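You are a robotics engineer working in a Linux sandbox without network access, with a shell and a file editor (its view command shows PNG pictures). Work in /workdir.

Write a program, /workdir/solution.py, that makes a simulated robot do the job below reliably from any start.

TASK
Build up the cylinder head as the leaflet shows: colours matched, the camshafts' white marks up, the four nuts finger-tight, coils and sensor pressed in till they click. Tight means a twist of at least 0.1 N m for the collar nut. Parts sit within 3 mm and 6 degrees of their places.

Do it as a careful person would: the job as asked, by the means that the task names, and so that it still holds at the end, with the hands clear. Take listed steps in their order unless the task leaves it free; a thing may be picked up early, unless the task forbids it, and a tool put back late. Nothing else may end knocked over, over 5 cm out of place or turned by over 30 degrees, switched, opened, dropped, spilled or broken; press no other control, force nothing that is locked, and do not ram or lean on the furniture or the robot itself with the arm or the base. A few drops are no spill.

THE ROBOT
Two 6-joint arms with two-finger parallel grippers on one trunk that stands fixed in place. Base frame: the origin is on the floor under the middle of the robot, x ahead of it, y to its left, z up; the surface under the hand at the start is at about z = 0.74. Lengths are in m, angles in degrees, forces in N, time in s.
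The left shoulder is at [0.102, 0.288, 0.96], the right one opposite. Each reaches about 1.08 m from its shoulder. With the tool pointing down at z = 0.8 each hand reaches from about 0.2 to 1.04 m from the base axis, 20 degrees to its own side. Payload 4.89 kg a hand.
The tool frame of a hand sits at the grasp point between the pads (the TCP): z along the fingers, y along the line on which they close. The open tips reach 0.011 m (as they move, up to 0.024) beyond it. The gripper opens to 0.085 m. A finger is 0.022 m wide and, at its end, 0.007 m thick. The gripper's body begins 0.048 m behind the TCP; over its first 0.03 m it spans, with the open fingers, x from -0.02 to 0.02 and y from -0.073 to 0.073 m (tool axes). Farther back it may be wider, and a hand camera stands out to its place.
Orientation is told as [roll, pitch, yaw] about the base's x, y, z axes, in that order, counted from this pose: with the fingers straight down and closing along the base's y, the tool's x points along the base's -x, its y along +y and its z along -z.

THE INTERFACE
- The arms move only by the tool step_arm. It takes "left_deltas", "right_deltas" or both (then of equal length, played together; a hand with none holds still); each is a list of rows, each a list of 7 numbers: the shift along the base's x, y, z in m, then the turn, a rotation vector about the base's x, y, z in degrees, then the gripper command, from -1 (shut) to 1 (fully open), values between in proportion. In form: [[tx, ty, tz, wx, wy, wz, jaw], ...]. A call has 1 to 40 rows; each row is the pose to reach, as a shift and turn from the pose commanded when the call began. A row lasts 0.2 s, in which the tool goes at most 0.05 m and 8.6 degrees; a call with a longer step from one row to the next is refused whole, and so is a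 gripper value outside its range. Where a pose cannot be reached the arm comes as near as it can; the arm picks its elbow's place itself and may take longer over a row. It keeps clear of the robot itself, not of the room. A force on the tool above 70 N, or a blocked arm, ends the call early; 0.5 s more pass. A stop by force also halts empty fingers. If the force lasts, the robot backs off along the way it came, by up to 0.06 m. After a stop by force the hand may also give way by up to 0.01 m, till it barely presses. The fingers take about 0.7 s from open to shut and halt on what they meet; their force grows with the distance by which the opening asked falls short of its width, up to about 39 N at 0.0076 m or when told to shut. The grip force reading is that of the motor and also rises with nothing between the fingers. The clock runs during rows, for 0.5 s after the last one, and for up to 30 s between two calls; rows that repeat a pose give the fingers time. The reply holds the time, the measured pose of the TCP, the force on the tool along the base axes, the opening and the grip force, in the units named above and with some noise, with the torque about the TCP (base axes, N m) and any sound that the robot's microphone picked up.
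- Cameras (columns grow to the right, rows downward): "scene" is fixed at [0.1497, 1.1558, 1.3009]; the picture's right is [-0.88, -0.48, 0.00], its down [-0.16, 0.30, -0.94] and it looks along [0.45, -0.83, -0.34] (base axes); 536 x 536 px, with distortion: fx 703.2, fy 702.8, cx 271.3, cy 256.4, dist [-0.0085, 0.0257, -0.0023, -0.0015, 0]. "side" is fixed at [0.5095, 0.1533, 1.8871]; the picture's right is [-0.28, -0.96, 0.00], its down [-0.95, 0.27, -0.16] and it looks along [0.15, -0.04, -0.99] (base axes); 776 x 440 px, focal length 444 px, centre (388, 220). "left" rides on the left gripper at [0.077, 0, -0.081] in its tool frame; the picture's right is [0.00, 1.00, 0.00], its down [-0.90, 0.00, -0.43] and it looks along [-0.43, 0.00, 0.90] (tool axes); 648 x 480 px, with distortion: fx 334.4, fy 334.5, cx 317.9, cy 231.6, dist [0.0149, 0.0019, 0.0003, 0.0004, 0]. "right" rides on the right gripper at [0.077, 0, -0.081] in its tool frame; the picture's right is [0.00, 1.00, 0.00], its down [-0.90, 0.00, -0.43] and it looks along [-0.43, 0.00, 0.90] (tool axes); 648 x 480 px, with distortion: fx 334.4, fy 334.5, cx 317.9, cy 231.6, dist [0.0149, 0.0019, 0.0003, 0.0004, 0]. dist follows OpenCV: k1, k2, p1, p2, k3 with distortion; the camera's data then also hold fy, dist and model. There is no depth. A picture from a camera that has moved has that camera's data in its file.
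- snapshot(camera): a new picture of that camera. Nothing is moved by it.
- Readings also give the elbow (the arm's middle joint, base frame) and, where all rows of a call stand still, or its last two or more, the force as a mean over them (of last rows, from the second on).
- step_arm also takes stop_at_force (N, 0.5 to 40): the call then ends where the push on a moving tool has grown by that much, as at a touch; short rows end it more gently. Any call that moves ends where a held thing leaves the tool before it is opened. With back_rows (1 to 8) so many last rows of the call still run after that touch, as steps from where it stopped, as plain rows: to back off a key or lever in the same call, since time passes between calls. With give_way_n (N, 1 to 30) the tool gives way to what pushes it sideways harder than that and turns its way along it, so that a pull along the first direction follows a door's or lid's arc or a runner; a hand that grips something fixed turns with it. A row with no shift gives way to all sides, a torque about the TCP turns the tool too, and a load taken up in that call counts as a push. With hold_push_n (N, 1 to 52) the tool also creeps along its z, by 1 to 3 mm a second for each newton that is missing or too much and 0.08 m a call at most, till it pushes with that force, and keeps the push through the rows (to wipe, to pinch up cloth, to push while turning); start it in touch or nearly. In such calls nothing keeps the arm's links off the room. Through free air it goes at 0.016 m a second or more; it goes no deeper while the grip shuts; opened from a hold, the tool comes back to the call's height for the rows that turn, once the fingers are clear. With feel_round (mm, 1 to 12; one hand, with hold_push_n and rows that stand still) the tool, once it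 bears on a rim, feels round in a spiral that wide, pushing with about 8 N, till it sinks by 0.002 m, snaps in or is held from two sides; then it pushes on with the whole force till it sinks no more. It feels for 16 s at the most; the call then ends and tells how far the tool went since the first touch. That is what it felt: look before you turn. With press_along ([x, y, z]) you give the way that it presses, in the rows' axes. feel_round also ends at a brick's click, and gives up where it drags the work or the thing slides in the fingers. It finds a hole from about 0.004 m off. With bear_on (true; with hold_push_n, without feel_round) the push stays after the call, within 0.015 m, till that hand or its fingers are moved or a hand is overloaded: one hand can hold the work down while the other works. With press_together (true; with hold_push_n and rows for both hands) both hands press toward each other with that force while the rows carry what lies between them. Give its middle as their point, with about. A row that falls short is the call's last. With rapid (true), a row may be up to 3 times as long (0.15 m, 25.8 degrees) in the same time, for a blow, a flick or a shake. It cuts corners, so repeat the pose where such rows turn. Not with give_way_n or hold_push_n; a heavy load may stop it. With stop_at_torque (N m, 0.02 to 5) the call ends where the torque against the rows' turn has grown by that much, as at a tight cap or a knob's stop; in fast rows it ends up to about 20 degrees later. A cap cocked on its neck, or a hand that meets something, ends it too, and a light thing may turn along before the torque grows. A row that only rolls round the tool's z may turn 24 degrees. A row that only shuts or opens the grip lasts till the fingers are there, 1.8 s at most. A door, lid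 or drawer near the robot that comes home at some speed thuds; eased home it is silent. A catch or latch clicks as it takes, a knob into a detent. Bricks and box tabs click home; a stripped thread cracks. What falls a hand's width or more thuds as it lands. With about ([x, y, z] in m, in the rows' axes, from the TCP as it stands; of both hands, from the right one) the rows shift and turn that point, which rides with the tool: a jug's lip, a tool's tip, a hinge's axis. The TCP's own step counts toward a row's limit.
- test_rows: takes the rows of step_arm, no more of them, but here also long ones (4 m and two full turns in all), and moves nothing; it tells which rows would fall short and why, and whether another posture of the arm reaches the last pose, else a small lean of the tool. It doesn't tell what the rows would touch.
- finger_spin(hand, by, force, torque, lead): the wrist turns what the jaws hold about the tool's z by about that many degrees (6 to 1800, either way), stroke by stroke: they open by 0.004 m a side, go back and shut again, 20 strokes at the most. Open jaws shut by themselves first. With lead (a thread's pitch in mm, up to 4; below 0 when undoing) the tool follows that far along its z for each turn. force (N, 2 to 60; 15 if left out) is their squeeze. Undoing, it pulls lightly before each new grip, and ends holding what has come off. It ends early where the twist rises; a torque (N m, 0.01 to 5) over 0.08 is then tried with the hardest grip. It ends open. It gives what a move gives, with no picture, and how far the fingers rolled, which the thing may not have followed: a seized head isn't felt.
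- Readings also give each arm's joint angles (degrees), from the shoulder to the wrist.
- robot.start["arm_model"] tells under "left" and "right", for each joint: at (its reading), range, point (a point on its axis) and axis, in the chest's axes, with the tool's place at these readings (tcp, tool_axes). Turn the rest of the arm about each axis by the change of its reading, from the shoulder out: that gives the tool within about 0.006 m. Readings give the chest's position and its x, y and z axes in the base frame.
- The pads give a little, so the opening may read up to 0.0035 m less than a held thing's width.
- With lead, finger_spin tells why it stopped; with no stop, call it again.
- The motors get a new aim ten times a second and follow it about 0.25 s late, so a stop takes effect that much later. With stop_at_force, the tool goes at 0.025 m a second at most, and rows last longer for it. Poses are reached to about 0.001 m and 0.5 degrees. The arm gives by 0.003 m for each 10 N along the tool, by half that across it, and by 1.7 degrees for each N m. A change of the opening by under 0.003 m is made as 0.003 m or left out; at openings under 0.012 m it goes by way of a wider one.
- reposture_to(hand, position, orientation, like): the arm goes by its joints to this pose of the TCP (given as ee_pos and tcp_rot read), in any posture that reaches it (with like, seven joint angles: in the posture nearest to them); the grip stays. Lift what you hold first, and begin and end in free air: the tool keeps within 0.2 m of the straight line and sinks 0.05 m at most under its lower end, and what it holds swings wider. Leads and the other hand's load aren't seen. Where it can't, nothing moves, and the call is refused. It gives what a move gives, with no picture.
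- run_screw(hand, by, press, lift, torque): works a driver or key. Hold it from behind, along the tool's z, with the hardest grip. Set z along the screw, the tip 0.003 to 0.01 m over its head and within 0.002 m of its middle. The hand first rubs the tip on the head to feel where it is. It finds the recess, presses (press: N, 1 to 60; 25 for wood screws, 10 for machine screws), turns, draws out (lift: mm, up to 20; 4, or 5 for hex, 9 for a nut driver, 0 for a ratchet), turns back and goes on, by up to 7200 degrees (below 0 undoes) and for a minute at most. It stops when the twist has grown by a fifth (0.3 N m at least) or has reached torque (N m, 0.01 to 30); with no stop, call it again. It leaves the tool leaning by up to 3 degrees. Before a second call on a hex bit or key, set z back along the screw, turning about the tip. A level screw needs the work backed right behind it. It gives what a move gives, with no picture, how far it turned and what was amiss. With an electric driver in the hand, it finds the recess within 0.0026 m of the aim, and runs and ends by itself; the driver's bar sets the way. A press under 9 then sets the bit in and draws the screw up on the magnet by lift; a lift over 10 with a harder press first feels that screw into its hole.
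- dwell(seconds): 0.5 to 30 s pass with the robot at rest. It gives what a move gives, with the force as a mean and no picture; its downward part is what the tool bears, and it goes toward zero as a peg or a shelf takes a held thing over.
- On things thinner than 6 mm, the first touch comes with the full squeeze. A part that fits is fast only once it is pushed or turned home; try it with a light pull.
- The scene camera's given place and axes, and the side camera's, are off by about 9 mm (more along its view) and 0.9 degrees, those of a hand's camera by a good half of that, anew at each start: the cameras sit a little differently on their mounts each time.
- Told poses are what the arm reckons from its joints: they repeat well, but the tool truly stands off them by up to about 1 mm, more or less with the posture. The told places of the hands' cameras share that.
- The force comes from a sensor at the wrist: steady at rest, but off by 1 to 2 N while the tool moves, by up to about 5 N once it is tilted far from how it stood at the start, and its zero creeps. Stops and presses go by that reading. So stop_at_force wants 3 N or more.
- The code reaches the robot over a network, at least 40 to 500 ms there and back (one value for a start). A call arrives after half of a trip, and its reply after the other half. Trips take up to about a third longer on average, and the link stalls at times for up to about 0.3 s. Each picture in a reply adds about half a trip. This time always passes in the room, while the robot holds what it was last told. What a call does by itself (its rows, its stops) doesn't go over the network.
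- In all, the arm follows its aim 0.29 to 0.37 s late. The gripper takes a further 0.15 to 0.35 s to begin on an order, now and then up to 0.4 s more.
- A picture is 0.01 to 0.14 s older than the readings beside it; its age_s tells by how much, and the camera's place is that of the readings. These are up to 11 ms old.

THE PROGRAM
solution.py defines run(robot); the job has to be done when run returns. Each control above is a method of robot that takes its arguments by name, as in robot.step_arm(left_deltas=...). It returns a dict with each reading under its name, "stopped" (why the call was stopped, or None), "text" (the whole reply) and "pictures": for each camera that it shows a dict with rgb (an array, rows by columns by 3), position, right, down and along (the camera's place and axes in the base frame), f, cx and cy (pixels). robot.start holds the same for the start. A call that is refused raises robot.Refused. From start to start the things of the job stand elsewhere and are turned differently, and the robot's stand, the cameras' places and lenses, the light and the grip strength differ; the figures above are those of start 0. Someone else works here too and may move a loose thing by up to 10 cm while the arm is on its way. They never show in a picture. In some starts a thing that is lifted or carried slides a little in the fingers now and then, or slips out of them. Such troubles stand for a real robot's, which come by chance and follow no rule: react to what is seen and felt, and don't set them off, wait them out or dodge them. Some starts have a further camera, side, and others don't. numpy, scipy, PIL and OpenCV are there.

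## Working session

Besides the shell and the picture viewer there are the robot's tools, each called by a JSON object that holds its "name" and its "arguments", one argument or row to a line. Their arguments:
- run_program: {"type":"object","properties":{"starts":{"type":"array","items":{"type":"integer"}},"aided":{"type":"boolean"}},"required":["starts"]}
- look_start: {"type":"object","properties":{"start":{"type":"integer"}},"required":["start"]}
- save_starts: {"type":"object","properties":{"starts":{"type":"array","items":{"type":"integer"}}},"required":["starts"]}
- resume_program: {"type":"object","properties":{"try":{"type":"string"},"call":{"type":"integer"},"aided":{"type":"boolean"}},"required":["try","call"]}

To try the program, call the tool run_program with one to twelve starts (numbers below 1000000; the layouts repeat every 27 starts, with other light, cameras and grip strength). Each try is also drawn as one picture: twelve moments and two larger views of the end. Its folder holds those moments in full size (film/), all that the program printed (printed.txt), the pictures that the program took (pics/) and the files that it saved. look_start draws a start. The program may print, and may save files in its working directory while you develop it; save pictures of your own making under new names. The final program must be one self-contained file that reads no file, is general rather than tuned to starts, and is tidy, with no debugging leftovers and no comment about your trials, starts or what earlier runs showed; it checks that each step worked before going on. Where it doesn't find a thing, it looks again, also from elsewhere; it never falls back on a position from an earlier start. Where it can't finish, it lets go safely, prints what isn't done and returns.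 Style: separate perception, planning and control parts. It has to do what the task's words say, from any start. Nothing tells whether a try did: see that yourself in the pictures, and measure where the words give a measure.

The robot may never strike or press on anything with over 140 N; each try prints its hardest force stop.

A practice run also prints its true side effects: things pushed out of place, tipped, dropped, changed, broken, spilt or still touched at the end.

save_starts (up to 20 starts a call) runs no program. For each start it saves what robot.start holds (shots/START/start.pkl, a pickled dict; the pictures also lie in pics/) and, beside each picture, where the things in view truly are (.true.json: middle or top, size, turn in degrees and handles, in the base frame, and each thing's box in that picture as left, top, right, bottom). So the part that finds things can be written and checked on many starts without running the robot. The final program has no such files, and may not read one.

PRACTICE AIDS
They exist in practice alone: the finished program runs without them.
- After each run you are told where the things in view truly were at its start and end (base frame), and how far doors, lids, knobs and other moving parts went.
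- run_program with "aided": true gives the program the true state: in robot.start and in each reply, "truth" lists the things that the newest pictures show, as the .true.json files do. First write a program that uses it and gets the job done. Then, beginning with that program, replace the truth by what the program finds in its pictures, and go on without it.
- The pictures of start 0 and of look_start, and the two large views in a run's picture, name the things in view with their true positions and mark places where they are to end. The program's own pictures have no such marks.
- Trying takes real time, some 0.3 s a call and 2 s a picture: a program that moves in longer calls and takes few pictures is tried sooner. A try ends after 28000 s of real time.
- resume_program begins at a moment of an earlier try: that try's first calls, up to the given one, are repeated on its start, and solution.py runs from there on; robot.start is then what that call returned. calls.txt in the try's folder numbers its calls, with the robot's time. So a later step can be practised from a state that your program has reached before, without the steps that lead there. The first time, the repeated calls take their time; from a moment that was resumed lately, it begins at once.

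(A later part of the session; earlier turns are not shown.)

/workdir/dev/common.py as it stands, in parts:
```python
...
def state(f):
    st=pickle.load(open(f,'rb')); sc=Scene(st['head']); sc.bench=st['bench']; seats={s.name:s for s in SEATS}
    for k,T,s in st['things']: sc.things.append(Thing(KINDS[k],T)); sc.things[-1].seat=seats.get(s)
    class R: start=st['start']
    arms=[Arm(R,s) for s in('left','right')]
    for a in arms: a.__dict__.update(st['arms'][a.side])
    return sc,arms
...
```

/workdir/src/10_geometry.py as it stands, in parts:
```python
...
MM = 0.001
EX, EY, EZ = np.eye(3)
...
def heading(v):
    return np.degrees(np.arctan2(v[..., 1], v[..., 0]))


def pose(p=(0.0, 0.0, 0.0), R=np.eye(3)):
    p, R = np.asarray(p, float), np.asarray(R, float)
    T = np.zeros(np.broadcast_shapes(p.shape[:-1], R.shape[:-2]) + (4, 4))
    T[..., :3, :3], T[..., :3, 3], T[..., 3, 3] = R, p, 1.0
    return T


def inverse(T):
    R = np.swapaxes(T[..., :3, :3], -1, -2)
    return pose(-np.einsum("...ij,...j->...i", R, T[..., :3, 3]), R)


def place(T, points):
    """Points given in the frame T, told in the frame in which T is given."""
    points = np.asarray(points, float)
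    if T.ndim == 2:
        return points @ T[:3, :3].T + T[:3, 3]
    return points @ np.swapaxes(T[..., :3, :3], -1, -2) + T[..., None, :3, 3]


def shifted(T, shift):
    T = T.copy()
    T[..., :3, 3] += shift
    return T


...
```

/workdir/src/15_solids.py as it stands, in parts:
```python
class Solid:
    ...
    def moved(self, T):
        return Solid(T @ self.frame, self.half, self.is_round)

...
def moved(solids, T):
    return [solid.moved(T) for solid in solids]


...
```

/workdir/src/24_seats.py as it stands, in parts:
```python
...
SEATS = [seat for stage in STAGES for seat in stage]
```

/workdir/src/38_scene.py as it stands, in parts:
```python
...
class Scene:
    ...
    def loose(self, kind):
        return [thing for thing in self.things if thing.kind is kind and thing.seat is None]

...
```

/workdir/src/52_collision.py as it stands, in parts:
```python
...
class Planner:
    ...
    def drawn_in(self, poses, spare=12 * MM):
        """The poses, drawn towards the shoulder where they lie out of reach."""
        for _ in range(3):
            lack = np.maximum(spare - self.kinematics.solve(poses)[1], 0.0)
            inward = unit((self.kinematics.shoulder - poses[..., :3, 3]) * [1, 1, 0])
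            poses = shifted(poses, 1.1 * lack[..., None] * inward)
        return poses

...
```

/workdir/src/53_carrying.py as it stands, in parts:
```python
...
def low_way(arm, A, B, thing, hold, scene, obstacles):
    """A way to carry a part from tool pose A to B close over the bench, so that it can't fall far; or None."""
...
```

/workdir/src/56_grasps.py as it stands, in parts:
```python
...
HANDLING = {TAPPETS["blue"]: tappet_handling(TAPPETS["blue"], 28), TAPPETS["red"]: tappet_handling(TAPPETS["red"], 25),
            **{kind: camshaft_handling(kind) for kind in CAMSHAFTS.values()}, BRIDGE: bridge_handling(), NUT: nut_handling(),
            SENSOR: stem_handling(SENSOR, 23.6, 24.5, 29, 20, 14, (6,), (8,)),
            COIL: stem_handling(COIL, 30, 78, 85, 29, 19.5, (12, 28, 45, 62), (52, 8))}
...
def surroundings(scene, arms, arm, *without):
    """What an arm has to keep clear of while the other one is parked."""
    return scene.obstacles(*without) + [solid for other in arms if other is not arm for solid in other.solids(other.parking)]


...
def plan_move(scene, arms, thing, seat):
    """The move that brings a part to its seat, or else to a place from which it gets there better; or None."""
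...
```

```bash
cd /workdir; grep -n "coil" runs/024_start161/log.txt | head -30; ls runs/024_start161 | head -30; cat dev/common.py
```

```text
671:[435 1661.5] #### STATE before coil 1 call 435 real 1401
677:[440 1672.6]       track coil 2 0.71 260 [ 0.07  0.17 -1.19  1.59  0.03  0.62]
678:[440 1672.6] inspected coil [ 876.56 -157.94  752.54] [ 1.   -0.    0.06]
679:[440 1672.6] == coil 1 left cost 4.2 final True lean 41 45 to [0. 0. 1.]
683:[443 1678.7]       track coil 1 0.7 108 [-0.43  0.22  0.31 -0.26 -0.01  0.02]
684:[443 1678.7]       track coil 3 0.66 368 [ 0.23 -0.1  -0.08  0.24  0.01  0.12]
702:[455 1707.3]       sits coil 1 1 0.78 45 24 [3] [ 0.13  0.26 -0.17 -0.04 -0.52 -0.  ]
713:[463 1723.9] #### STATE before coil 2 call 463 real 1458
719:[468 1743.4]       track coil 2 0.71 255 [ 0.23  0.18 -0.63 -0.56 -0.11 -0.05]
720:[468 1743.4] inspected coil [ 684.77 -431.44  753.44] [1.   0.   0.05]
721:[468 1743.4] == coil 2 right cost 2.7 final False lean 21 15 to [1.   0.   0.06]
725:[471 1751.0]       track coil 1 0.71 129 [ 0.02  0.09 -0.16 -0.39 -0.08 -0.01]
726:[471 1751.0]       track coil 3 0.71 383 [ 0.   -0.05  0.05  0.09  0.02 -0.01]
733:[475 1761.6] DROPPED coil [ 627.48 -421.87  795.21]
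742:[483 1774.1] CANDIDATE coil [ 679.69 -360.11  782.84] [-1.  0. -0.] 0.17
749:[489 1789.9] CANDIDATE coil [668.75 -65.33 826.72] [0.04 0.09 0.99] 0.42
755:[494 1817.0]       track coil 2 0.26 168 [-2.57 -1.14  1.04 -1.04  3.85 -1.97]
756:[494 1817.0] CANDIDATE coil [ 643.77 -116.17  858.14] [-1.    0.    0.01] 0.32
788:[525 1911.5] CANDIDATE coil [664.03 -68.69 826.82] [ 0.05 -0.    1.  ] 0.35
789:[525 1911.5] CANDIDATE coil [647.66  54.97 867.46] [-0.99 -0.01 -0.11] 0.35
805:[540 1982.7] CANDIDATE coil [664.03 -68.69 826.82] [ 0.05 -0.    1.  ] 0.35
806:[540 1982.7] CANDIDATE coil [665.28 -69.74 828.07] [-0.01  0.04  1.  ] 0.34
807:[540 1982.7] TROUBLE a coil can't be found
814:[546 2024.7] CANDIDATE coil [636.42 -37.7  850.65] [-1.    0.   -0.04] 0.3
821:[552 2045.2] CANDIDATE coil [629.04 -54.52 851.7 ] [-1.    0.    0.09] 0.29
822:[552 2045.2] CANDIDATE coil [604.82   3.54 818.79] [-0.99  0.    0.12] 0.29
852:[581 2154.5] CANDIDATE coil [606.88   4.96 814.53] [ 0.99 -0.   -0.11] 0.32
853:[581 2154.5] CANDIDATE coil [ 643.8  -148.18  783.69] [ 0.79  0.01 -0.61] 0.3
869:[596 2226.5] CANDIDATE coil [662.43  96.32 761.95] [-0.99 -0.01  0.12] 0.35
870:[596 2226.5] CANDIDATE coil [606.88   4.96 814.53] [ 0.99 -0.   -0.11] 0.32
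calls.txt
film
film.png
log.txt
pics
printed.txt
rec.pkl
solution.py
state_bluecamshaft.pkl
state_bluetappet1.pkl
state_bluetappet2.pkl
state_bluetappet3.pkl
state_bluetappet4.pkl
state_bridge1.pkl
state_bridge2.pkl
state_coil1.pkl
state_coil2.pkl
state_nut1.pkl
state_nut2.pkl
state_nut3.pkl
state_nut4.pkl
state_redcamshaft.pkl
state_redtappet1.pkl
state_redtappet2.pkl
state_redtappet3.pkl
state_redtappet4.pkl
state_sensor.pkl
import pickle,glob,sys,os,time,json
exec(''.join(open(f).read() for f in sorted(glob.glob('/workdir/src/*.py'))))
log=(lambda *a:print("   ",*a)) if os.environ.get("LOG") else lambda *a:None
np.set_printoptions(precision=2,suppress=True,linewidth=200)
def sheet(ims,cols,out):
    h=max(i.shape[0] for i in ims); w=max(i.shape[1] for i in ims)
    ims=[cv2.copyMakeBorder(np.ascontiguousarray(i),0,h-i.shape[0],0,w-i.shape[1],cv2.BORDER_CONSTANT) for i in ims]
    while len(ims)%cols: ims.append(np.zeros_like(ims[0]))
    cv2.imwrite(out,np.vstack([np.hstack(ims[i:i+cols]) for i in range(0,len(ims),cols)])[...,::-1])
def ortho(view,T,xr,yr,res=0.25,grid=10,gain=1.0):
    xs=np.arange(xr[0],xr[1]+1e-6,res); ys=np.arange(yr[1],yr[0]-1e-6,-res)
    P=np.stack(list(np.meshgrid(xs,ys))+[np.zeros((len(ys),len(xs)))],-1)*MM
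    px=view.project(place(T,P)).astype(np.float32)
    im=np.clip(cv2.remap(view.raw,px,None,cv2.INTER_CUBIC)*gain,0,255).astype(np.uint8)
    if grid:
        o=im.copy()
        for x in np.arange(np.ceil(xr[0]/grid)*grid,xr[1],grid):
            u=int(round((x-xr[0])/res)); cv2.line(o,(u,0),(u,im.shape[0]),(255,255,0),1); cv2.putText(im,f'{x:.0f}',(u+2,10),0,0.35,(0,255,255))
        for y in np.arange(np.ceil(yr[0]/grid)*grid,yr[1],grid):
            v=int(round((yr[1]-y)/res)); cv2.line(o,(0,v),(im.shape[1],v),(255,255,0),1); cv2.putText(im,f'{y:.0f}',(2,v-2),0,0.35,(0,255,255))
        im=cv2.addWeighted(im,0.7,o,0.3,0)
    return im
def overlay(view,items,sc=3,pad=15,crop=True,others=(),gain=1.0):
    im=cv2.resize(np.clip(view.raw*gain,0,255).astype(np.uint8),None,fx=sc,fy=sc,interpolation=cv2.INTER_CUBIC); allp=[]
    for model,T in items:
        m=Match(view,model,T,2,others); px=view.project(place(T,m.points)); e=m.errors(T); allp.append(px)
        for p,ee,w in zip(px,e,m.weights):
            cv2.circle(im,tuple(np.round(((p+0.5)*sc-0.5)*16).astype(int)),16,(0,255,0) if abs(ee)<0.8 and w>0.3 else (255,0,255),-1,cv2.LINE_AA,4)
    if crop and len(np.vstack(allp)):
        a=np.vstack(allp); lo=np.maximum(a.min(0)-pad,0).astype(int)*sc; hi=(a.max(0)+pad).astype(int)*sc
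        im=im[lo[1]:hi[1],lo[0]:hi[0]]
    return im
def fit_dims(views,builder,dims,pose_of,spread,dspread=3.0,reaches=(5,4,3,2,2),others=(),fixed=()):
    names=[k for k in dims if k not in fixed]; dims=dict(dims); x=np.zeros(len(spread)); n=len(x); tot=np.zeros(len(names))
    for reach in reaches:
        M=builder(**dims); T=pose_of(x); data=[]
        for v in views:
            eye=place(inverse(T),v.eye); P=outline_points(M.outlines,eye)[0]
            m=Match(v,M,T,reach,others)
            if not len(m.points): continue
            idx=np.array([np.argmin(np.linalg.norm(P-q,axis=1)) for q in m.points]); J=[]
            for k in names:
                for eps in(1e-4,-1e-4):
                    Q=outline_points(builder(**{**dims,k:dims[k]+eps}).outlines,eye)[0]
                    if len(Q)==len(P): break
                J.append((Q-P)[idx]/eps if len(Q)==len(P) else 0*P[idx])
            data.append((m,np.array(J)))
        def res(y):
            T=pose_of(y[:n])
            return np.concatenate([dot(m.view.project(place(T,m.points+np.tensordot(y[n:],J,1)))-m.edges,m.normals) for m,J in data])
        y,sd=robust_solve(res,np.concatenate([m.weights for m,J in data]),np.r_[spread,[dspread]*len(names)],np.r_[x,np.zeros(len(names))],0.45*reach)
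        x=y[:n]
        for k,dv in zip(names,y[n:]): dims[k]+=dv
    print({k:round(float(v),2) for k,v in dims.items()},'x',x,'px',np.median(np.abs(res(y))).round(2))
    return dims,pose_of(x)
def load0(pattern,run='runs/004_start0'):
    c=pickle.load(open('dev/cal1.pkl','rb')); out=[]
    fing=[box((-12,12),(s*42,s*60),(-60,12)) for s in(-1,1)]
    for f in sorted(glob.glob(f'{run}/{pattern}.pkl')):
        p=pickle.load(open(f,'rb')); F=c['frames'].get(f,camera_frame(p)@c['corr'][p['cam']])
        if f in c['frames']: F=c['H']['left']@inverse(c['H'][p['cam']])@F
        out.append(View(p,F,screens=moved(fing,pose(p['p'],p['R'])))); out[-1].pic=p
    return out,shifted(c['H']['left'],[0,0,0.0005])
def sweep(views,T,xr,yr,zs):
    o=[]
    for z in zs:
        ims=[]
        for v in views:
            g=cv2.cvtColor(ortho(v,T@pose([0,0,z*MM]),xr,yr,0.5,0),cv2.COLOR_RGB2GRAY).astype(np.float32)
            g=np.log(g+10); m=np.hypot(cv2.Sobel(g,-1,1,0),cv2.Sobel(g,-1,0,1)); ims.append(np.minimum(m,0.8))
        o.append(np.mean(np.mean(ims,0)**3))
    return zs[int(np.argmax(o))],np.array(o)
def run_views(run,cal=None,idx=None):
    rec=pickle.load(open(f'{run}/rec.pkl','rb')); files=[f for f in sorted(glob.glob(f'{run}/pics/*.png'),key=lambda f:int(os.path.basename(f).split('_')[0])) if '/000_' not in f]; out=[]
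    for i,(r,f) in enumerate(zip(rec,files)):
        if idx is not None and i not in idx: continue
        p=json.load(open(f[:-4]+'.json')); p['rgb']=cv2.imread(f)[...,::-1].copy()
        mount,gains=(cal[r['side']][0],cal[r['side']][2]) if cal and r['side'] in cal else (r['mount'],r['gains'])
        t,l,_=hand_solids(r['opening']); v=View(p,r['tool']@mount,gains,moved(t+l,r['tool'])); v.tool=r['tool']; v.side=r['side']; v.index=i; v.rec=r; out.append(v)
    return out
def truth(n):
    d={}
    for f in glob.glob(f'/workdir/shots/{n}/pics/*.true.json'):
        for t in json.load(open(f))['things']: d[(t['name'],tuple(t['centre']))]=t
    return list(d.values())
def surveys():
    for run in sorted(glob.glob('runs/00[56]_*'),key=lambda r:int(r.split('start')[1])):
        cal=pickle.load(open(f'{run}/cal.pkl','rb')); n=int(run.split('start')[1])
        H=list(cal.values())[-1][1].copy(); H[:3,3]=np.mean([c[1][:3,3] for c in cal.values()],0)
        yield n,run_views(run,cal),H
def draw(view,things,sc=1):
    im=cv2.resize(view.raw,None,fx=sc,fy=sc,interpolation=cv2.INTER_CUBIC)
    for t in things:
        for s in t.solids:
            P=s.corners()
            if ((P-view.eye)@view.frame[:3,2]).min()<0.03: continue
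            cv2.polylines(im,[cv2.convexHull(np.int32(np.round(((view.project(P)+0.5)*sc-0.5)*16)))],True,(255,255,0),1,cv2.LINE_AA,4)
    return im
KINDS={k.name:k for k in PARTS+[LEAFLET,BLOCK,CRADLE]}
class FakeRobot:
    def __init__(s,n): s.start=pickle.load(open(f'/workdir/shots/{n}/start.pkl','rb'))
def world(n):
    H,things,bench=pickle.load(open('dev/worlds.pkl','rb'))[n]; sc=Scene(H); sc.bench=bench; sc.things=[Thing(KINDS[k],T) for k,T in things]
    r=FakeRobot(n); return sc,[Arm(r,s) for s in('left','right')]
def state(f):
    st=pickle.load(open(f,'rb')); sc=Scene(st['head']); sc.bench=st['bench']; seats={s.name:s for s in SEATS}
    for k,T,s in st['things']: sc.things.append(Thing(KINDS[k],T)); sc.things[-1].seat=seats.get(s)
    class R: start=st['start']
    arms=[Arm(R,s) for s in('left','right')]
    for a in arms: a.__dict__.update(st['arms'][a.side])
    return sc,arms
TRUE_NAMES={'blue tappet':'blue-dot tappet','red tappet':'red-dot tappet','blue camshaft':'blue-band camshaft','red camshaft':'red-band camshaft','bridge':'bearing bridge','nut':'collar nut'}
def true_near(rec,name,p):
    c=[t for t in rec['truth'] or [] if t['name']==TRUE_NAMES.get(name)]
    return min(c,key=lambda t:np.linalg.norm(np.array(t['centre'])-p)) if c else None
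def recs(run): return pickle.load(open(f'{run}/rec.pkl','rb'))
def survey_views(run):
    """scan views, calibration views, later views of a run's survey, with the final calibration; and the head"""
    st=pickle.load(open(f'{run}/state_bluetappet1.pkl','rb')); R=recs(run); k=sum(r['call']<=st['call'] for r in R)
    V=run_views(run,{s:(a['mount'],None,a['gains']) for s,a in st['arms'].items()},range(k)); H=st['head']
    near=[i for i,v in enumerate(V) if np.linalg.norm(v.eye-H[:3,3])<0.32]
    for v in V[:near[-1]+1]:
        v.frame=shifted(v.frame,st['arms'][v.side]['offset'])
    return V[:near[0]],V[near[0]:near[-1]+1],V[near[-1]+1:],H
def survey_runs(): return sorted((os.path.dirname(f) for f in glob.glob('runs/*/state_bluetappet1.pkl')),key=lambda r:(r[5:8],int(r.split('start')[1])))
```

```bash
cd /workdir; sed -n 713,745p runs/024_start161/log.txt | cut -c1-220; cat dev/pics.py | head -30; ls runs/024_start161/film
```

```text
[463 1723.9] #### STATE before coil 2 call 463 real 1458
[464 1732.0]     .  l 21  [ 328.5  688.8 1179.8] [-0.2  0.  45. ] F [-0.8 -0.8 -0.3] T [ 0.1  -0.14  0.  ] w 0.0 39.1 
[465 1740.2]     .  r 36  [ 666.1 -400.1  857.1] [-8.3 11.7 98.8] F [-0.4 -0.5  0.6] T [ 0.07 -0.05  0.  ] w 85.3 0.1 
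[466 1740.2]     . look right 117
[467 1743.4]     .  r 8  [ 735. -419.  850.] [27.5 -4.7 98.6] F [-0.5  0.5 -0.2] T [-0.09  0.    0.04] w 85.3 0.0 
[468 1743.4]     . look right 118
[468 1743.4]       track coil 2 0.71 255 [ 0.23  0.18 -0.63 -0.56 -0.11 -0.05]
[468 1743.4] inspected coil [ 684.77 -431.44  753.44] [1.   0.   0.05]
[468 1743.4] == coil 2 right cost 2.7 final False lean 21 15 to [1.   0.   0.06]
[469 1748.9]     .  r 1  [ 735.  -418.9  850.1] [27.5 -4.6 98.6] F [-0.6  0.3 -0.6] T [-0.07  0.02  0.03] w 46.5 0.0 
[470 1751.0]     .  r 6  [ 700.4 -458.8  814. ] [ 15.3  14.4 105. ] F [-0.2  0.4  0.7] T [-0.02 -0.02  0.03] w 46.5 0.1 
[471 1751.0]     . look right 119
[471 1751.0]       track coil 1 0.71 129 [ 0.02  0.09 -0.16 -0.39 -0.08 -0.01]
[471 1751.0]       track coil 3 0.71 383 [ 0.   -0.05  0.05  0.09  0.02 -0.01]
[471 1751.0] last look [ 0.04  0.02 -0.37]
[472 1754.9]     .  r 8 {'stop_at_force': 5} [ 695.7 -459.7  772.3] [ 15.5  14.9 105.1] F [ 0.1 -0.3  0.5] T [ 0.04  0.02 -0.01] w 46.5 0.1 
[473 1757.3]     .  r 1  [ 695.7 -459.6  772.5] [ 15.5  14.9 105.1] F [0.1 0.  0.8] T [ 0.07  0.   -0.01] w 29.5 48.8 
[474 1759.4]     .  r 5 {'stop_at_force': 30} [ 695.5 -459.7  784.2] [ 15.5  14.9 105.1] F [ 0.5  0.  -0.9] T [-0.02  0.07 -0.04] w 29.5 48.6 
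[475 1761.6]     .  r 29  [ 638.  -450.1  814.3] [ 15.3  14.9 105.1] F [0.4 0.  0.8] T [ 0.03  0.06 -0.02] w 0.0 28.7 stopped in row 6 (right hand): the held thing left the tool; the commanded pose is now the measured on
[475 1761.6] TROUBLE the right arm did not get to its pose (stopped in row 6 (right hand): the held thing left the tool; the commanded pose is now the measured one)
[475 1761.6] DROPPED coil [ 627.48 -421.87  795.21]
[476 1763.5]     .  r 5  [ 637.7 -450.2  864.7] [ 15.5  14.9 105.1] F [-0.1 -0.2  0.3] T [ 0.02  0.   -0.02] w 0.0 28.7 heard: thud
[477 1765.7]     .  r 1  [ 637.8 -450.2  864.7] [ 15.5  14.9 105.1] F [0.3 0.1 0.4] T [-0.01  0.06 -0.03] w 84.8 0.0 heard: thud
[478 1767.8]     .  r 6  [ 599.9 -401.7  966.1] [-8.2 11.7 99.1] F [ 0.3 -0.3  0.2] T [ 0.04  0.04 -0.02] w 84.8 0.1 
[479 1767.8]     . look right 120
[480 1771.0]     .  r 8  [ 666.6 -462.6  960.4] [  3.6 -13.5 119.7] F [-0.4  1.  -0.1] T [-0.17 -0.03  0.02] w 84.8 0.1 
[481 1771.0]     . look right 121
[482 1774.1]     .  r 8  [ 699.  -366.4  945.2] [ 27.7  -2.2 139.3] F [-0.3 -0.8  0.6] T [ 0.1  -0.05 -0.04] w 84.8 0.0 
[483 1774.1]     . look right 122
[483 1774.1] CANDIDATE coil [ 679.69 -360.11  782.84] [-1.  0. -0.] 0.17
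[484 1780.9]     .  r 10  [ 640.4 -246.  1066.4] [  8.8  41.1 103.5] F [ 0.7 -1.1  1.3] T [ 0.2   0.08 -0.12] w 84.8 0.1 
[485 1780.9]     . look right 123
[486 1786.9]     .  r 23  [ 516.8 -349.7 1089.5] [ -6.  -12.9 -19.2] F [ 0.1 -0.8  0.8] T [ 0.14  0.04 -0.01] w 84.8 0.1 
# usage: pics.py RUN cols scale idx... : pictures of a run by look index, with known things drawn (suffix d), cropped (idx@x0,y0,x1,y1)
exec(open('dev/common.py').read())
run,cols,sc=glob.glob('runs/'+sys.argv[1])[0],int(sys.argv[2]),float(sys.argv[3]); ims=[]
for a in sys.argv[4:]:
    a,*c=a.split('@'); v=run_views(run,idx=[int(a.rstrip('d'))])[0]
    im=draw(v,[Thing(KINDS[k],T) for k,T,s in v.rec['things']] if a.endswith('d') else [],max(sc,1))
    if c: x0,y0,x1,y1=(int(int(q)*max(sc,1)) for q in c[0].split(',')); im=im[y0:y1,x0:x1]
    im=np.ascontiguousarray(cv2.resize(im,None,fx=min(sc,1),fy=min(sc,1),interpolation=cv2.INTER_AREA)); cv2.putText(im,a,(3,14),0,0.5,(255,255,0)); ims.append(im)
sheet(ims,cols,'pics/a.png')
00_0s.png
01_61s.png
02_109s.png
03_196s.png
04_326s.png
05_503s.png
06_703s.png
07_1107s.png
08_1439s.png
09_1812s.png
10_2123s.png
11_2569s.png
```

View /workdir/runs/024_start161/film.png

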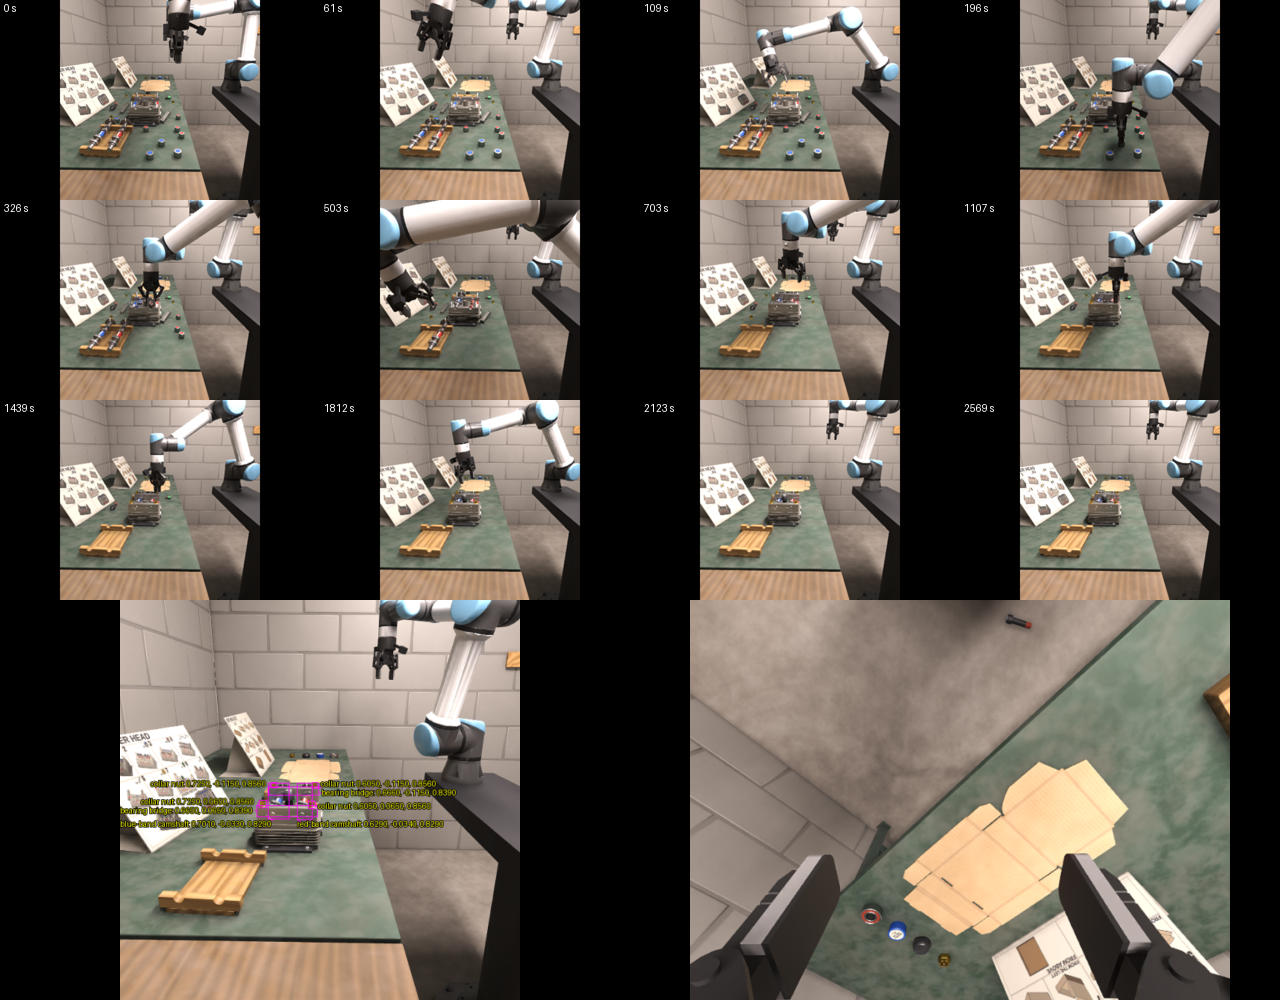

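```bash
cd /workdir; cat > dev/t_low2.py <<'E'
exec(open('/workdir/dev/common.py').read())
sc,arms=state('runs/024_start161/state_coil2.pkl'); seat={s.name:s for s in SEATS}['coil 2']
for t in sc.things:
    if not t.seat: print(t.kind.name,t.middle*1000,heading(t.pose[:3,0]))
for thing in sc.loose(seat.kind):
    move=plan_move(sc,arms,thing,seat); arm=move.arm; h=HANDLING[seat.kind]
    print(move.final,move.cost,move.goal[:3,3],move.goal[:3,2],thing.pose[:3,2])
    arm.load=tuple(moved(thing.kind.solids,inverse(move.hold))); arm.opening=arm.asked=move.width
    A=shifted(move.take,0.012*EZ); B=arm.planner.drawn_in(shifted(move.goal@move.hold,(h.entry+h.pauses[0] if move.final else 0.012)*EZ),MM)
    w=low_way(arm,A,B,thing,move.hold,sc,surroundings(sc,arms,arm,thing))
    for T in w: P=T@inverse(move.hold); print(place(P,thing.kind.middle)*1000,P[:3,2])
E
python3 dev/t_low2.py; cat src/22_parts.py | sed -n 1,150p
```

```text
leaflet [1099.88 -116.06  872.41] -100.44356025723641
coil [ 684.54 -431.62  754.07] 102.12307086737957
block [ 704.72 -345.57  755.55] -0.14194114946692052
cradle [785.03 244.76 755.91] 86.68347501132106
False 2.3446863236740043 [ 0.61 -0.23  0.75] [-1.    0.    0.06] [ 0.21 -0.98  0.04]
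[ 684.61 -431.6   782.  ] [ 0.21 -0.98  0.04]
[ 684.74 -427.96  794.3 ] [ 0.21 -0.98  0.04]
[ 681.94 -412.52  794.3 ] [ 0.21 -0.98  0.04]
[ 669.71 -403.18  794.29] [ 0.21 -0.98  0.04]
[ 654.03 -401.6   794.26] [ 0.21 -0.98  0.04]
[ 638.09 -401.6   794.23] [ 0.21 -0.98  0.04]
[ 622.15 -401.6   794.2 ] [ 0.21 -0.98  0.04]
[ 606.7  -398.84  793.37] [ 0.21 -0.98  0.04]
[ 597.65 -390.6   784.33] [ 0.2  -0.98  0.04]
[ 593.53 -384.38  771.08] [ 0.1  -0.99  0.04]
[ 588.96 -377.49  764.91] [-0.01 -1.    0.04]
[ 583.98 -370.05  764.88] [-0.13 -0.99  0.05]
[ 578.99 -362.59  764.84] [-0.25 -0.97  0.05]
[ 574.97 -348.39  764.78] [-0.27 -0.96  0.05]
[ 574.97 -332.45  764.78] [-0.27 -0.96  0.05]
[ 574.97 -316.51  764.78] [-0.27 -0.96  0.05]
[ 575.   -306.32  764.76] [-0.35 -0.94  0.05]
[ 575.01 -298.87  764.75] [-0.46 -0.89  0.05]
[ 574.98 -291.45  764.7 ] [-0.56 -0.82  0.05]
[ 575.02 -283.91  764.63] [-0.66 -0.75  0.05]
[ 575.05 -276.42  764.57] [-0.75 -0.66  0.05]
[ 575.04 -268.97  764.5 ] [-0.82 -0.57  0.05]
[ 574.95 -261.53  764.44] [-0.88 -0.47  0.06]
[ 572.53 -254.02  764.35] [-0.93 -0.36  0.06]
[ 568.38 -246.54  764.27] [-0.97 -0.24  0.06]
[ 562.53 -239.93  764.44] [-0.99 -0.12  0.06]
[ 554.97 -234.99  765.12] [-1.   -0.    0.06]
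class Kind(Model):
    """A sort of loose thing.

    It is noticed by a blob of its tint, which lies about its mark. rests are the poses in which it may
    lie on a level top, the usual ones first, and spots tell which tints show where, to find its heading.
    A fit of its outlines is believed from the quality plausible on, if its tint fills at least this share of it.
    """

    def __init__(self, name, count, solids, outlines, tint, mark, rests, spots=(), usual=1, sway=0.5, axis=EZ,
                 plausible=0.45, share=0.0):
        super().__init__(solids, outlines)
        self.name, self.count, self.tint, self.mark = name, count, tint, np.array(mark) * MM
        self.rests, self.usual, self.sway, self.axis, self.plausible, self.share = rests, usual, sway, axis, plausible, share
        self.spots = [(tint, np.array(points, float) * MM, weight) for tint, points, weight in spots]
        self.skin = np.concatenate([solid.skin(8 * MM) for solid in solids])
        self.middle = (self.skin.min(0) + self.skin.max(0)) / 2
        self.radius = np.linalg.norm(self.skin - self.middle, axis=1).max()

    def mistakable(self, T):
        """The poses in which the part fills about the same room as at T."""
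        turns = turn(EY, [90, 180, 270] if self.axis is EY else [180])
        return T @ pose(self.middle) @ pose(R=turns) @ pose(-self.middle)

    def stays(self, T):
        """Whether the part stays as it is when it is let go at this pose on a level top."""
        return any(abs(angle_between(T[:3, 2], EZ) - angle_between(rest[:3, 2], EZ)) < 10 for rest in self.rests)

    def lies_as_usual(self, T):
        return any(abs(T[2, 2] - rest[2, 2]) < 0.3 for rest in self.rests[:self.usual])


def resting(height, pitch=90.0, axis=EY):
    """A pose on a level top, with the thing's z raised by pitch above the level and its x pointing up."""
    return pose(height * MM * EZ, turn(axis, pitch - 90))


def grid(xs, ys, zs):
    return np.stack(np.meshgrid(xs, ys, zs), -1).reshape(-1, 3)


def tappet(colour, radius, dot_radius):
    outlines = [Ring(radius - 0.3, 24), Ring(dot_radius, 24, CUE[colour], facing=1), Flanks(radius, 2, 22, step=3.0),
                Ring(radius - 0.3, 0, facing=-1, least=-0.55)]
    return Kind(f"{colour} tappet", 4, [rod(radius, 0, 24)], outlines, colour, (0, 0, 24),
                [resting(0), resting(radius, 0), resting(24, -90)])


def camshaft(colour):
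    solids = [rod(9.2, -15.2, 15.2), rod(8.3, -75, 75), rod(9.3, 79, 106.3), rod(9.3, -100.5, -79),
              rod(11.5, 75, 79), rod(11.5, -79, -75), rod(26.5, 106.3, 112.4)]
    outlines = [Flanks(9.2, -13, 13, CUE[colour]), Ring(9.3, -100.5, count=16)]
    outlines += [Ring(25, z, count=32) for z in (106.3, 112.4)]
    noses = []
    for way in (-1, 1):
        outlines += [Hoop(9.2, 15.2 * way, way, CUE[colour]), Hoop(11.5, 79 * way, way, count=16),
                     Flanks(9.3, 82 * way, 98 * way, step=3.0), Flanks(8.3, 37 * way, 53 * way, step=3.0)]
        for z in (28 * way, 62 * way):
            solids += [rod(12.5, z - 6, z + 6), rod(5.5, z - 6, z + 6, 10, 10 * way)]
            outlines += [Hoop(12.5, z + 6 * side, side, count=16) for side in (-1, 1)]
            noses += [Hoop(5.5, z + 6 * side, side, count=12, x=10, y=10 * way) for side in (-1, 1)]
            noses += [Flanks(5.5, z - 4.5, z + 4.5, x=10, y=10 * way)]
    shaft = grid([0], [0], [*range(-96, -18, 8), *range(20, 100, 8)])
    kind = Kind(f"{colour} camshaft", 1, solids, outlines, colour, (0, 0, 0),
                [resting(32.3, 0), resting(18, 4.6), resting(43, 0)],
                [("grey", shaft, 1.0), ("grey", grid([0], [-20, -14, 14, 20], [109]), 0.3)], usual=3, sway=8.0, plausible=0.36)
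    kind.marks = [Line((9.6, 2.6 * way, -14), (9.6, 2.6 * way, 14), -way * EY, CUE[colour], 1.5) for way in (-1, 1)]
    kind.marks += [Line((27.3, 2 * way, 106.3), (27.3, 2 * way, 112.4), way * EY, LIGHT, 1.0) for way in (-1, 1)]
    kind.noses = Model(solids, noses)
    return kind


def bridge():
    def edge(x, z, stretches):
        return [Line((x, a, z), (x, b, z), (x, 0, z - 10), step=5.0) for a, b in stretches]

    top, feet = [(-68, 68)], [(-70, -48), (-24, 24), (48, 70)]
    outlines = [Ring(4.1, z, DARK, 0, y, 12, facing) for y in STUD_Y for z, facing in ((20, 1), (0, -1))]
    underside = [Line((-8, y, 0), (8, y, 0), EY, step=1.0 if abs(y) < 70 else 3.0) for y in both_ways([26.5, 45.5, 71.3])]
    for way in (-1, 1):
        x = 9.85 * way
        outlines += edge(x, 20, top) + [Line((-7, 71.3 * way, 20), (7, 71.3 * way, 20), way * EY)]
        underside += edge(x, 0, feet)
        arches = [[(x, y + 9.5 * np.cos(a), 9.5 * np.sin(a)) for a in np.linspace(0, np.pi, 5)] for y in ROW_Y.values()]
        side = [Line(a, b, EZ, step=1.5) for arch in arches for a, b in zip(arch, arch[1:])]
        outlines.append(Face(way * EX, side + edge(x, 0, feet)))
    spots = [("hole", [(0, -60, 20)], 0.4), ("grey", grid([-5, 5], range(-48, 49, 12), [20]), 1.0),
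             ("bench", grid([-22, 22], range(-48, 49, 24), [20]), 0.3)]
    return Kind("bridge", 2, [box((-10, 10), (-73, 73), (0, 20))], outlines + [Face(-EZ, underside)], "hole", (0, 60, 20),
                [resting(0), resting(10, 0), resting(20, -90)], spots, axis=EY)


def nut():
    corners = [7.7 * turn(EZ, angle) @ EX + 14 * EZ for angle in range(0, 361, 60)]
    outlines = [Line(a, b, (a + b) * [1, 1, 0], step=1.9) for a, b in zip(corners, corners[1:])]
    outlines += [Ring(3.9, 14, DARK, count=16, facing=1), Ring(3.9, 0, DARK, count=16, facing=-1), Ring(8.7, 1.0)]
    return Kind("nut", 4, [rod(6.7, 2, 14), rod(8.7, 0, 2)], outlines, "brass", (0, 0, 8),
                [resting(0), resting(8.6, -8), resting(14, -90)], share=0.2)


def sensor():
    outlines = [Flanks(7, 4, 12), Flanks(11.8, 21, 37, GREEN), Ring(11.8, 20), Ring(11.8, 38), Ring(6.5, 44, count=16),
                Ring(5.6, 0, count=16), Hoop(7.3, 12.5, -1, RED, 16), Hoop(7.3, 15.5, 1, RED, 16)]
    spots = [("bench", grid([0], [-3, 3], [3, 8, 13]), -1.0), ("green", grid([0], [-9, 9], [23, 29, 35]), 1.0)]
    return Kind("sensor", 1, [rod(7, 2, 20), rod(5.6, 0, 2), rod(11.8, 20, 38), rod(6.5, 38, 44)], outlines,
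                "green", (0, 0, 29), [resting(12, 0), resting(0), resting(44, -90)], spots, sway=1.5, share=0.12)


def coil():
    outlines = [Flanks(9.8, 3, 18, RED), Ring(9.8, 0), Hoop(9.8, 21, 1, RED), Flanks(9.75, 24, 72, step=3.0),
                Flanks(15, 79, 92, step=3.0), Ring(15, 76.5), Ring(15, 94), Ring(7.5, 101, count=16)]
    return Kind("coil", 2, [rod(9.8, 0, 76.5), rod(15, 76.5, 94), rod(7.5, 94, 101)], outlines, "red", (0, 0, 10.5),
                [resting(10, 3.5), resting(0), resting(101, -90)],
                [("grey", grid([0], [-5, 5], range(27, 92, 8)), 1.0)], sway=2.0)


def block():
    outlines = rectangle((-88, 88), (-28, 28), 32, WOOD, 4.0)
    outlines += [Ring(radius, 32, DARK, x, count=16) for x, radius in ((-62, 10.9), (0, 10.9), (62, 7.6))]
    around = [*grid(range(-80, 81, 32), [-46, 46], [32]), *grid([-106, 106], [-18, 0, 18], [32])]
    spots = [("wood", grid(range(-80, 81, 32), [-20, 20], [32]), 1.0), ("bench", around, 1.0)]
    return Kind("block", 1, [box((-88, 88), (-28, 28), (0, 32))], outlines, "wood", (0, 0, 32), [resting(0)], spots)


def cradle():
    solids, outlines = saddle_walls(0, 32, WOOD)
    outlines += rectangle((-78, 78), (-60, 60), 8, WOOD, 5.0)[:2]
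    inside = [*grid(WALL_X, [-64, -14, 0, 14, 64], [32]), *grid(range(-66, 67, 33), [-10, 10], [8])]
    around = [*grid(range(-50, 51, 25), [-76, 76], [8]), *grid([-122, 122], [-70, 0, 70], [32])]
    return Kind("cradle", 1, solids + [box((-80, 80), (-60, 60), (0, 8))], outlines, "wood", (0, 0, 20), [resting(0)],
                [("wood", inside, 1.0), ("bench", around, 1.0)])


def leaflet():
    lean = pose(R=turn(EX, 60))
    corners = place(lean, [(-215, 0, 0), (215, 0, 0), (215, 306, 0), (-215, 306, 0)])
    outlines = [Line(a, b, np.cross(b - a, lean[:3, 2]), LIGHT, 8.0) for a, b in zip(corners, np.roll(corners, -1, 0))]
    rim = [*grid(range(-200, 201, 40), [9], [0]), *grid([-206, 206], range(30, 300, 40), [0])]
    around = [*grid(range(-200, 201, 40), [-18], [0]), *grid([-230, 230], range(30, 300, 40), [0])]
    solids = moved([box((-215, 215), (0, 306), (-6, 0))], lean) + [box((-215, 215), (153, 300), (0, 262))]
    return Kind("leaflet", 1, solids, outlines, "white", (0, 0, 0), [resting(0)],
                [("white", place(lean, rim), 1.0), ("white", place(lean, around), -1.0)])


TAPPETS = {"blue": tappet("blue", 14.0, 8.2), "red": tappet("red", 12.5, 7.3)}
CAMSHAFTS = {colour: camshaft(colour) for colour in ROW_Y}
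BRIDGE, NUT, SENSOR, COIL = bridge(), nut(), sensor(), coil()
BLOCK, CRADLE, LEAFLET = block(), cradle(), leaflet()
PARTS = [*TAPPETS.values(), *CAMSHAFTS.values(), BRIDGE, NUT, SENSOR, COIL]
```

```bash
cd /workdir; python3 dev/pics.py 024_start161 3 0.66 117d 119d 120 121 122 123
```

```text
(no output)
```

View /workdir/pics/a.png

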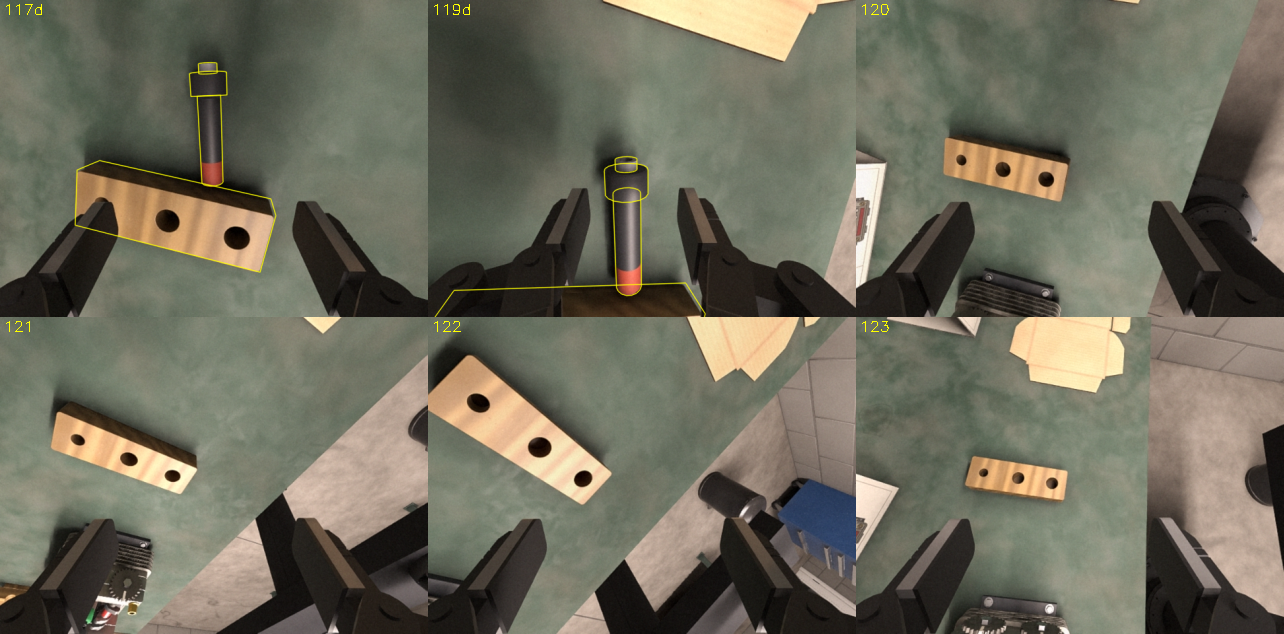

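```bash
cd /workdir; cat src/52_collision.py; grep -n "class Relief" -A32 src/*.py | cut -d- -f3- | head -50
```

```text
class Body:
    """Clusters of surface points that ride with the tool, each with the gap it wants to keep."""

    CLUSTER = 16

    def __init__(self, groups):
        clusters, gaps = [], []
        for solids, step, gap in groups:
            pending = [solid.skin(step) for solid in solids]
            while pending:
                points = pending.pop()
                if len(points) > self.CLUSTER:
                    order = np.argsort(points[:, np.argmax(np.ptp(points, axis=0))], kind="stable")
                    pending += np.array_split(points[order], 2)
                else:
                    clusters.append(np.resize(points, (self.CLUSTER, 3)))
                    gaps.append(gap)
        self.points, self.gaps = np.array(clusters), np.array(gaps)
        self.centres = self.points.mean(1)
        self.radii = np.linalg.norm(self.points - self.centres[:, None], axis=-1).max(1)

    def clearance(self, poses, obstacles, cap=8 * MM):
        """For each tool pose, the room left beyond the wanted gaps, told up to cap."""
        result = np.full(len(poses), cap)
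        centres = place(poses, self.centres)
        margins = self.radii + self.gaps + cap
        for obstacle, near in neighbours(centres, margins, obstacles):
            rows, clusters = np.nonzero((obstacle.distance(centres[:, near]) < margins[near]) & (result > -5 * MM)[:, None])
            distances = obstacle.distance(place(poses[rows], self.points[near[clusters]]))
            np.minimum.at(result, rows, distances.min(-1, initial=1.0) - self.gaps[near[clusters]])
        return result


def neighbours(tracks, margins, obstacles):
    """Each obstacle that may come within the margins of some tracks (poses x tracks x 3), with those tracks."""
    low, high = tracks.min(0, initial=9.0) - margins[:, None], tracks.max(0, initial=-9.0) + margins[:, None]
    bounds = np.array([obstacle.bounds for obstacle in obstacles]).reshape(-1, 2, 3)
    near = ((bounds[:, None, 0] < high) & (bounds[:, None, 1] > low)).all(-1)
    return [(obstacles[i], np.flatnonzero(near[i])) for i in np.flatnonzero(near.any(1))]


@lru_cache(maxsize=64)
def hand_body(opening, load=(), load_gap=0.0):
    tips, links, body = hand_solids(opening)
    return Body([(tips, 4.5 * MM, 0.8 * MM), (links, 8 * MM, 2.5 * MM), (body, 11 * MM, 5 * MM),
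                 (load, 7 * MM, load_gap)])


def lean_and_spin(R):
    """A tool orientation as its lean from straight down (a rotation vector) and its spin about the vertical."""
    lean = swing(-EZ, R[:3, 2])
    return turn_vector(lean), heading((lean.T @ R[:3, :3] @ TOOL_DOWN)[:, 0])


def tool_rotation(lean, spin):
    return Rotation.from_rotvec(lean, degrees=True).as_matrix() @ turn(EZ, spin) @ TOOL_DOWN


def glide(A, B, long_way=False, step=0.04, turn_step=7.0):
    """Poses from A (left out) to B along a straight line, starting and ending gently."""
    (lean_a, spin_a), (lean_b, spin_b) = lean_and_spin(A), lean_and_spin(B)
    spin = wrap(spin_b - spin_a)
    spin -= 360.0 * np.sign(spin) * long_way
    rows = max(np.linalg.norm(B[:3, 3] - A[:3, 3]) / step,
               np.hypot(np.linalg.norm(lean_b - lean_a), 1.15 * spin) / turn_step)
    speeds = np.ones(1) if rows < 0.3 else np.r_[0.5, np.ones(int(np.ceil(rows)) - 1), 0.5]
    share = np.cumsum(speeds)[:, None] / speeds.sum()
    return pose(A[:3, 3] + share * (B[:3, 3] - A[:3, 3]),
                tool_rotation(lean_a + share * (lean_b - lean_a), spin_a + share[:, 0] * spin))


class Planner:
    """Finds poses and ways that one arm can take among the obstacles."""

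    WRIST_RADIUS = 0.075

    def __init__(self, kinematics):
        self.kinematics = kinematics

    def from_shoulders(self, points):
        """The level vectors to these points from the line between the robot's shoulders."""
        own, across = self.kinematics.shoulder, self.kinematics.other_shoulder - self.kinematics.shoulder
        return (points - own - np.clip(dot(points - own, across) / dot(across, across), 0, 1)[..., None] * across) * [1, 1, 0]

    def cramp(self, poses):
        """By about how far the arm comes too near to itself, to the trunk or to the other shoulder at these poses."""
        joints, left, points = self.kinematics.solve(poses)
        out, other = (point[..., :2] - self.kinematics.shoulder[:2] for point in (points[..., -1, :], self.kinematics.other_shoulder))
        passing = np.linalg.norm(out * np.clip(dot(out, other) / dot(out, out), 0, 1)[..., None] - other, axis=-1)
        hand = np.linalg.norm(self.from_shoulders(np.array([points[..., -1, :], poses[..., :3, 3]])), axis=-1).min(0)
        return np.max([0.32 - passing, 0.185 - hand, left - 0.57, (-35 - joints[..., 1]) / 300], axis=0)

    def reaches(self, poses, spare=6 * MM, margin=4.0):
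        """Whether the arm can take these poses."""
        joints, left, _ = self.kinematics.solve(poses)
        limits = self.kinematics.limits
        inside = ((joints > limits[:, 0] + margin) & (joints < limits[:, 1] - margin)).all(-1)
        return inside & (left > spare) & (np.abs(joints[..., 4] - 90) < 66) & (self.cramp(poses) < 0)

    def clearance(self, poses, body, obstacles, cap=8 * MM):
        """Room round the hand, its load and the wrist at each pose."""
        joints = self.kinematics.solve(poses)[2]
        links = np.concatenate([joints, (joints[:, 1:] + joints[:, :-1]) / 2], axis=1)
        result = body.clearance(poses, obstacles, cap)
        for obstacle, near in neighbours(links, np.full(links.shape[1], self.WRIST_RADIUS + cap), obstacles):
            result = np.minimum(result, obstacle.distance(links[:, near]).min(-1) - self.WRIST_RADIUS)
        return result

    def drawn_in(self, poses, spare=12 * MM):
        """The poses, drawn towards the shoulder where they lie out of reach."""
        for _ in range(3):
            lack = np.maximum(spare - self.kinematics.solve(poses)[1], 0.0)
            inward = unit((self.kinematics.shoulder - poses[..., :3, 3]) * [1, 1, 0])
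            poses = shifted(poses, 1.1 * lack[..., None] * inward)
        return poses

    def leg(self, A, B):
        """A way from A to B, bowed away from the robot if need be, on which the wrist turns as its stop allows; or None."""
        ends, length = np.array([A, B]), np.linalg.norm(B[:3, 3] - A[:3, 3]) + MM
        spare, cramp = min(12 * MM, *self.kinematics.solve(ends)[1]), max(0.0, *self.cramp(ends)) + 5 * MM
        for bow, long_way in product((0.0, 0.07, 0.15, 0.25), (False, True)):
            poses = glide(A, B, long_way, 0.04 * length / (length + np.pi * bow))
            swell = bow * np.sin(np.linspace(0, np.pi, len(poses) + 1)[1:, None])
            poses = self.drawn_in(shifted(poses, swell * unit(self.from_shoulders(poses[:, :3, 3]))), spare)
            joints = self.kinematics.solve(np.concatenate([A[None], poses]))[0]
            if np.abs(np.diff(joints, axis=0)).max() < 60 and np.abs(joints[:, 5]).max() < 174.5 and self.cramp(poses).max() < cramp:
                return poses
        return None

    def column(self, T, height):
        """Poses from T up to this height, as straight up as the reach allows."""
        if height < T[2, 3] + MM:
            return T[None]
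        spare = min(12 * MM, self.kinematics.solve(T)[1])
        return np.concatenate([T[None], self.drawn_in(glide(T, shifted(T, (height - T[2, 3]) * EZ)), spare)])

    def keeps_clear(self, poses, body, obstacles, room):
        """Whether a way leaves this much room, or near its ends as much as there is."""
        poses = halved(halved(poses))
        clearances = self.clearance(poses, body, obstacles, 0.02)
        gone = np.linalg.norm(poses[:, None, :3, 3] - poses[[0, -1], :3, 3], axis=-1)
        wanted = np.min(clearances[[0, -1]] - 1.5 * MM + np.maximum(gone - 0.04, 0) / 6, axis=1)
        return (clearances >= np.minimum(wanted, room)).all()

    def way(self, A, B, body, obstacles):
        """The lowest way from A to B that keeps clear, going up, across and down if need be; or None."""
        low, high = sorted([A[2, 3], B[2, 3]])
        for room, height in product((0.012, 0.0), (low, *np.arange(high, max(low + 0.4, high + 0.1), 0.035))):
            up, down = self.column(A, height), self.column(B, height)
            across = self.leg(up[-1], down[-1])
            if across is not None:
                poses = np.concatenate([up, across, down[-2::-1]]) if len(down) > 1 else np.concatenate([up, across])
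                if self.keeps_clear(poses, body, obstacles, room):
                    return poses[1:]
        return None


def halved(poses):
    """A way with a further pose in the middle of each step."""
    middles = (poses[1:] + poses[:-1]) / 2
    middles[:, :3, :3] = Rotation.from_matrix(middles[:, :3, :3]).as_matrix()
    result = np.empty((2 * len(poses) - 1, 4, 4))
    result[::2], result[1::2] = poses, middles
    return result


src/15_solids.py:100:class Relief:
    """The height of the solids' tops over a level grid between two corners."""

    def __init__(self, solids, low, high, cell, grow=0.0):
        self.low, self.cell = low[:2], cell
        self.heights = np.zeros(np.ceil((high - low)[:2] / cell).astype(int) + 1)
        for solid in solids:
            first, last = self.cells(solid.bounds + [[-grow - cell], [grow + cell]]).T
            x, y = np.meshgrid(np.arange(first[0], first[1] + 1), np.arange(last[0], last[1] + 1), indexing="ij")
            eye = solid.frame[:3, 3] * [1, 1, 0] + 500 * EZ
            rays = np.stack([self.low[0] + x * cell, self.low[1] + y * cell, 0 * x], -1) - eye
            self.heights[x, y] = np.maximum(self.heights[x, y], eye[2] * (1 - solid.entry(eye, rays, grow)))

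    def cells(self, points):
        return np.clip(np.round((points[..., :2] - self.low) / self.cell), 0, np.array(self.heights.shape) - 1).astype(int)

    def under(self, points):
        cells = self.cells(points)
        return self.heights[cells[..., 0], cells[..., 1]]

    def bearing(self, places, shape):
        """How high a shape, given as points, rests with its origin over each of these places."""
        shape = shape[np.argsort(shape[:, 2])]
        steps = np.round(shape[:, :2] / self.cell).astype(int)
        steps, lowest = np.unique(steps, axis=0, return_index=True)
        rim = np.abs(steps).max()
        padded = np.pad(self.heights, rim, mode="edge")
        strides = np.array([padded.shape[1], 1])
        cells, result = (self.cells(places) + rim) @ strides, np.full(places.shape[:-1], -np.inf)
        for step, height in zip(steps @ strides, shape[lowest, 2]):
            np.maximum(result, padded.take(cells + step) - height, out=result)
        return result
```

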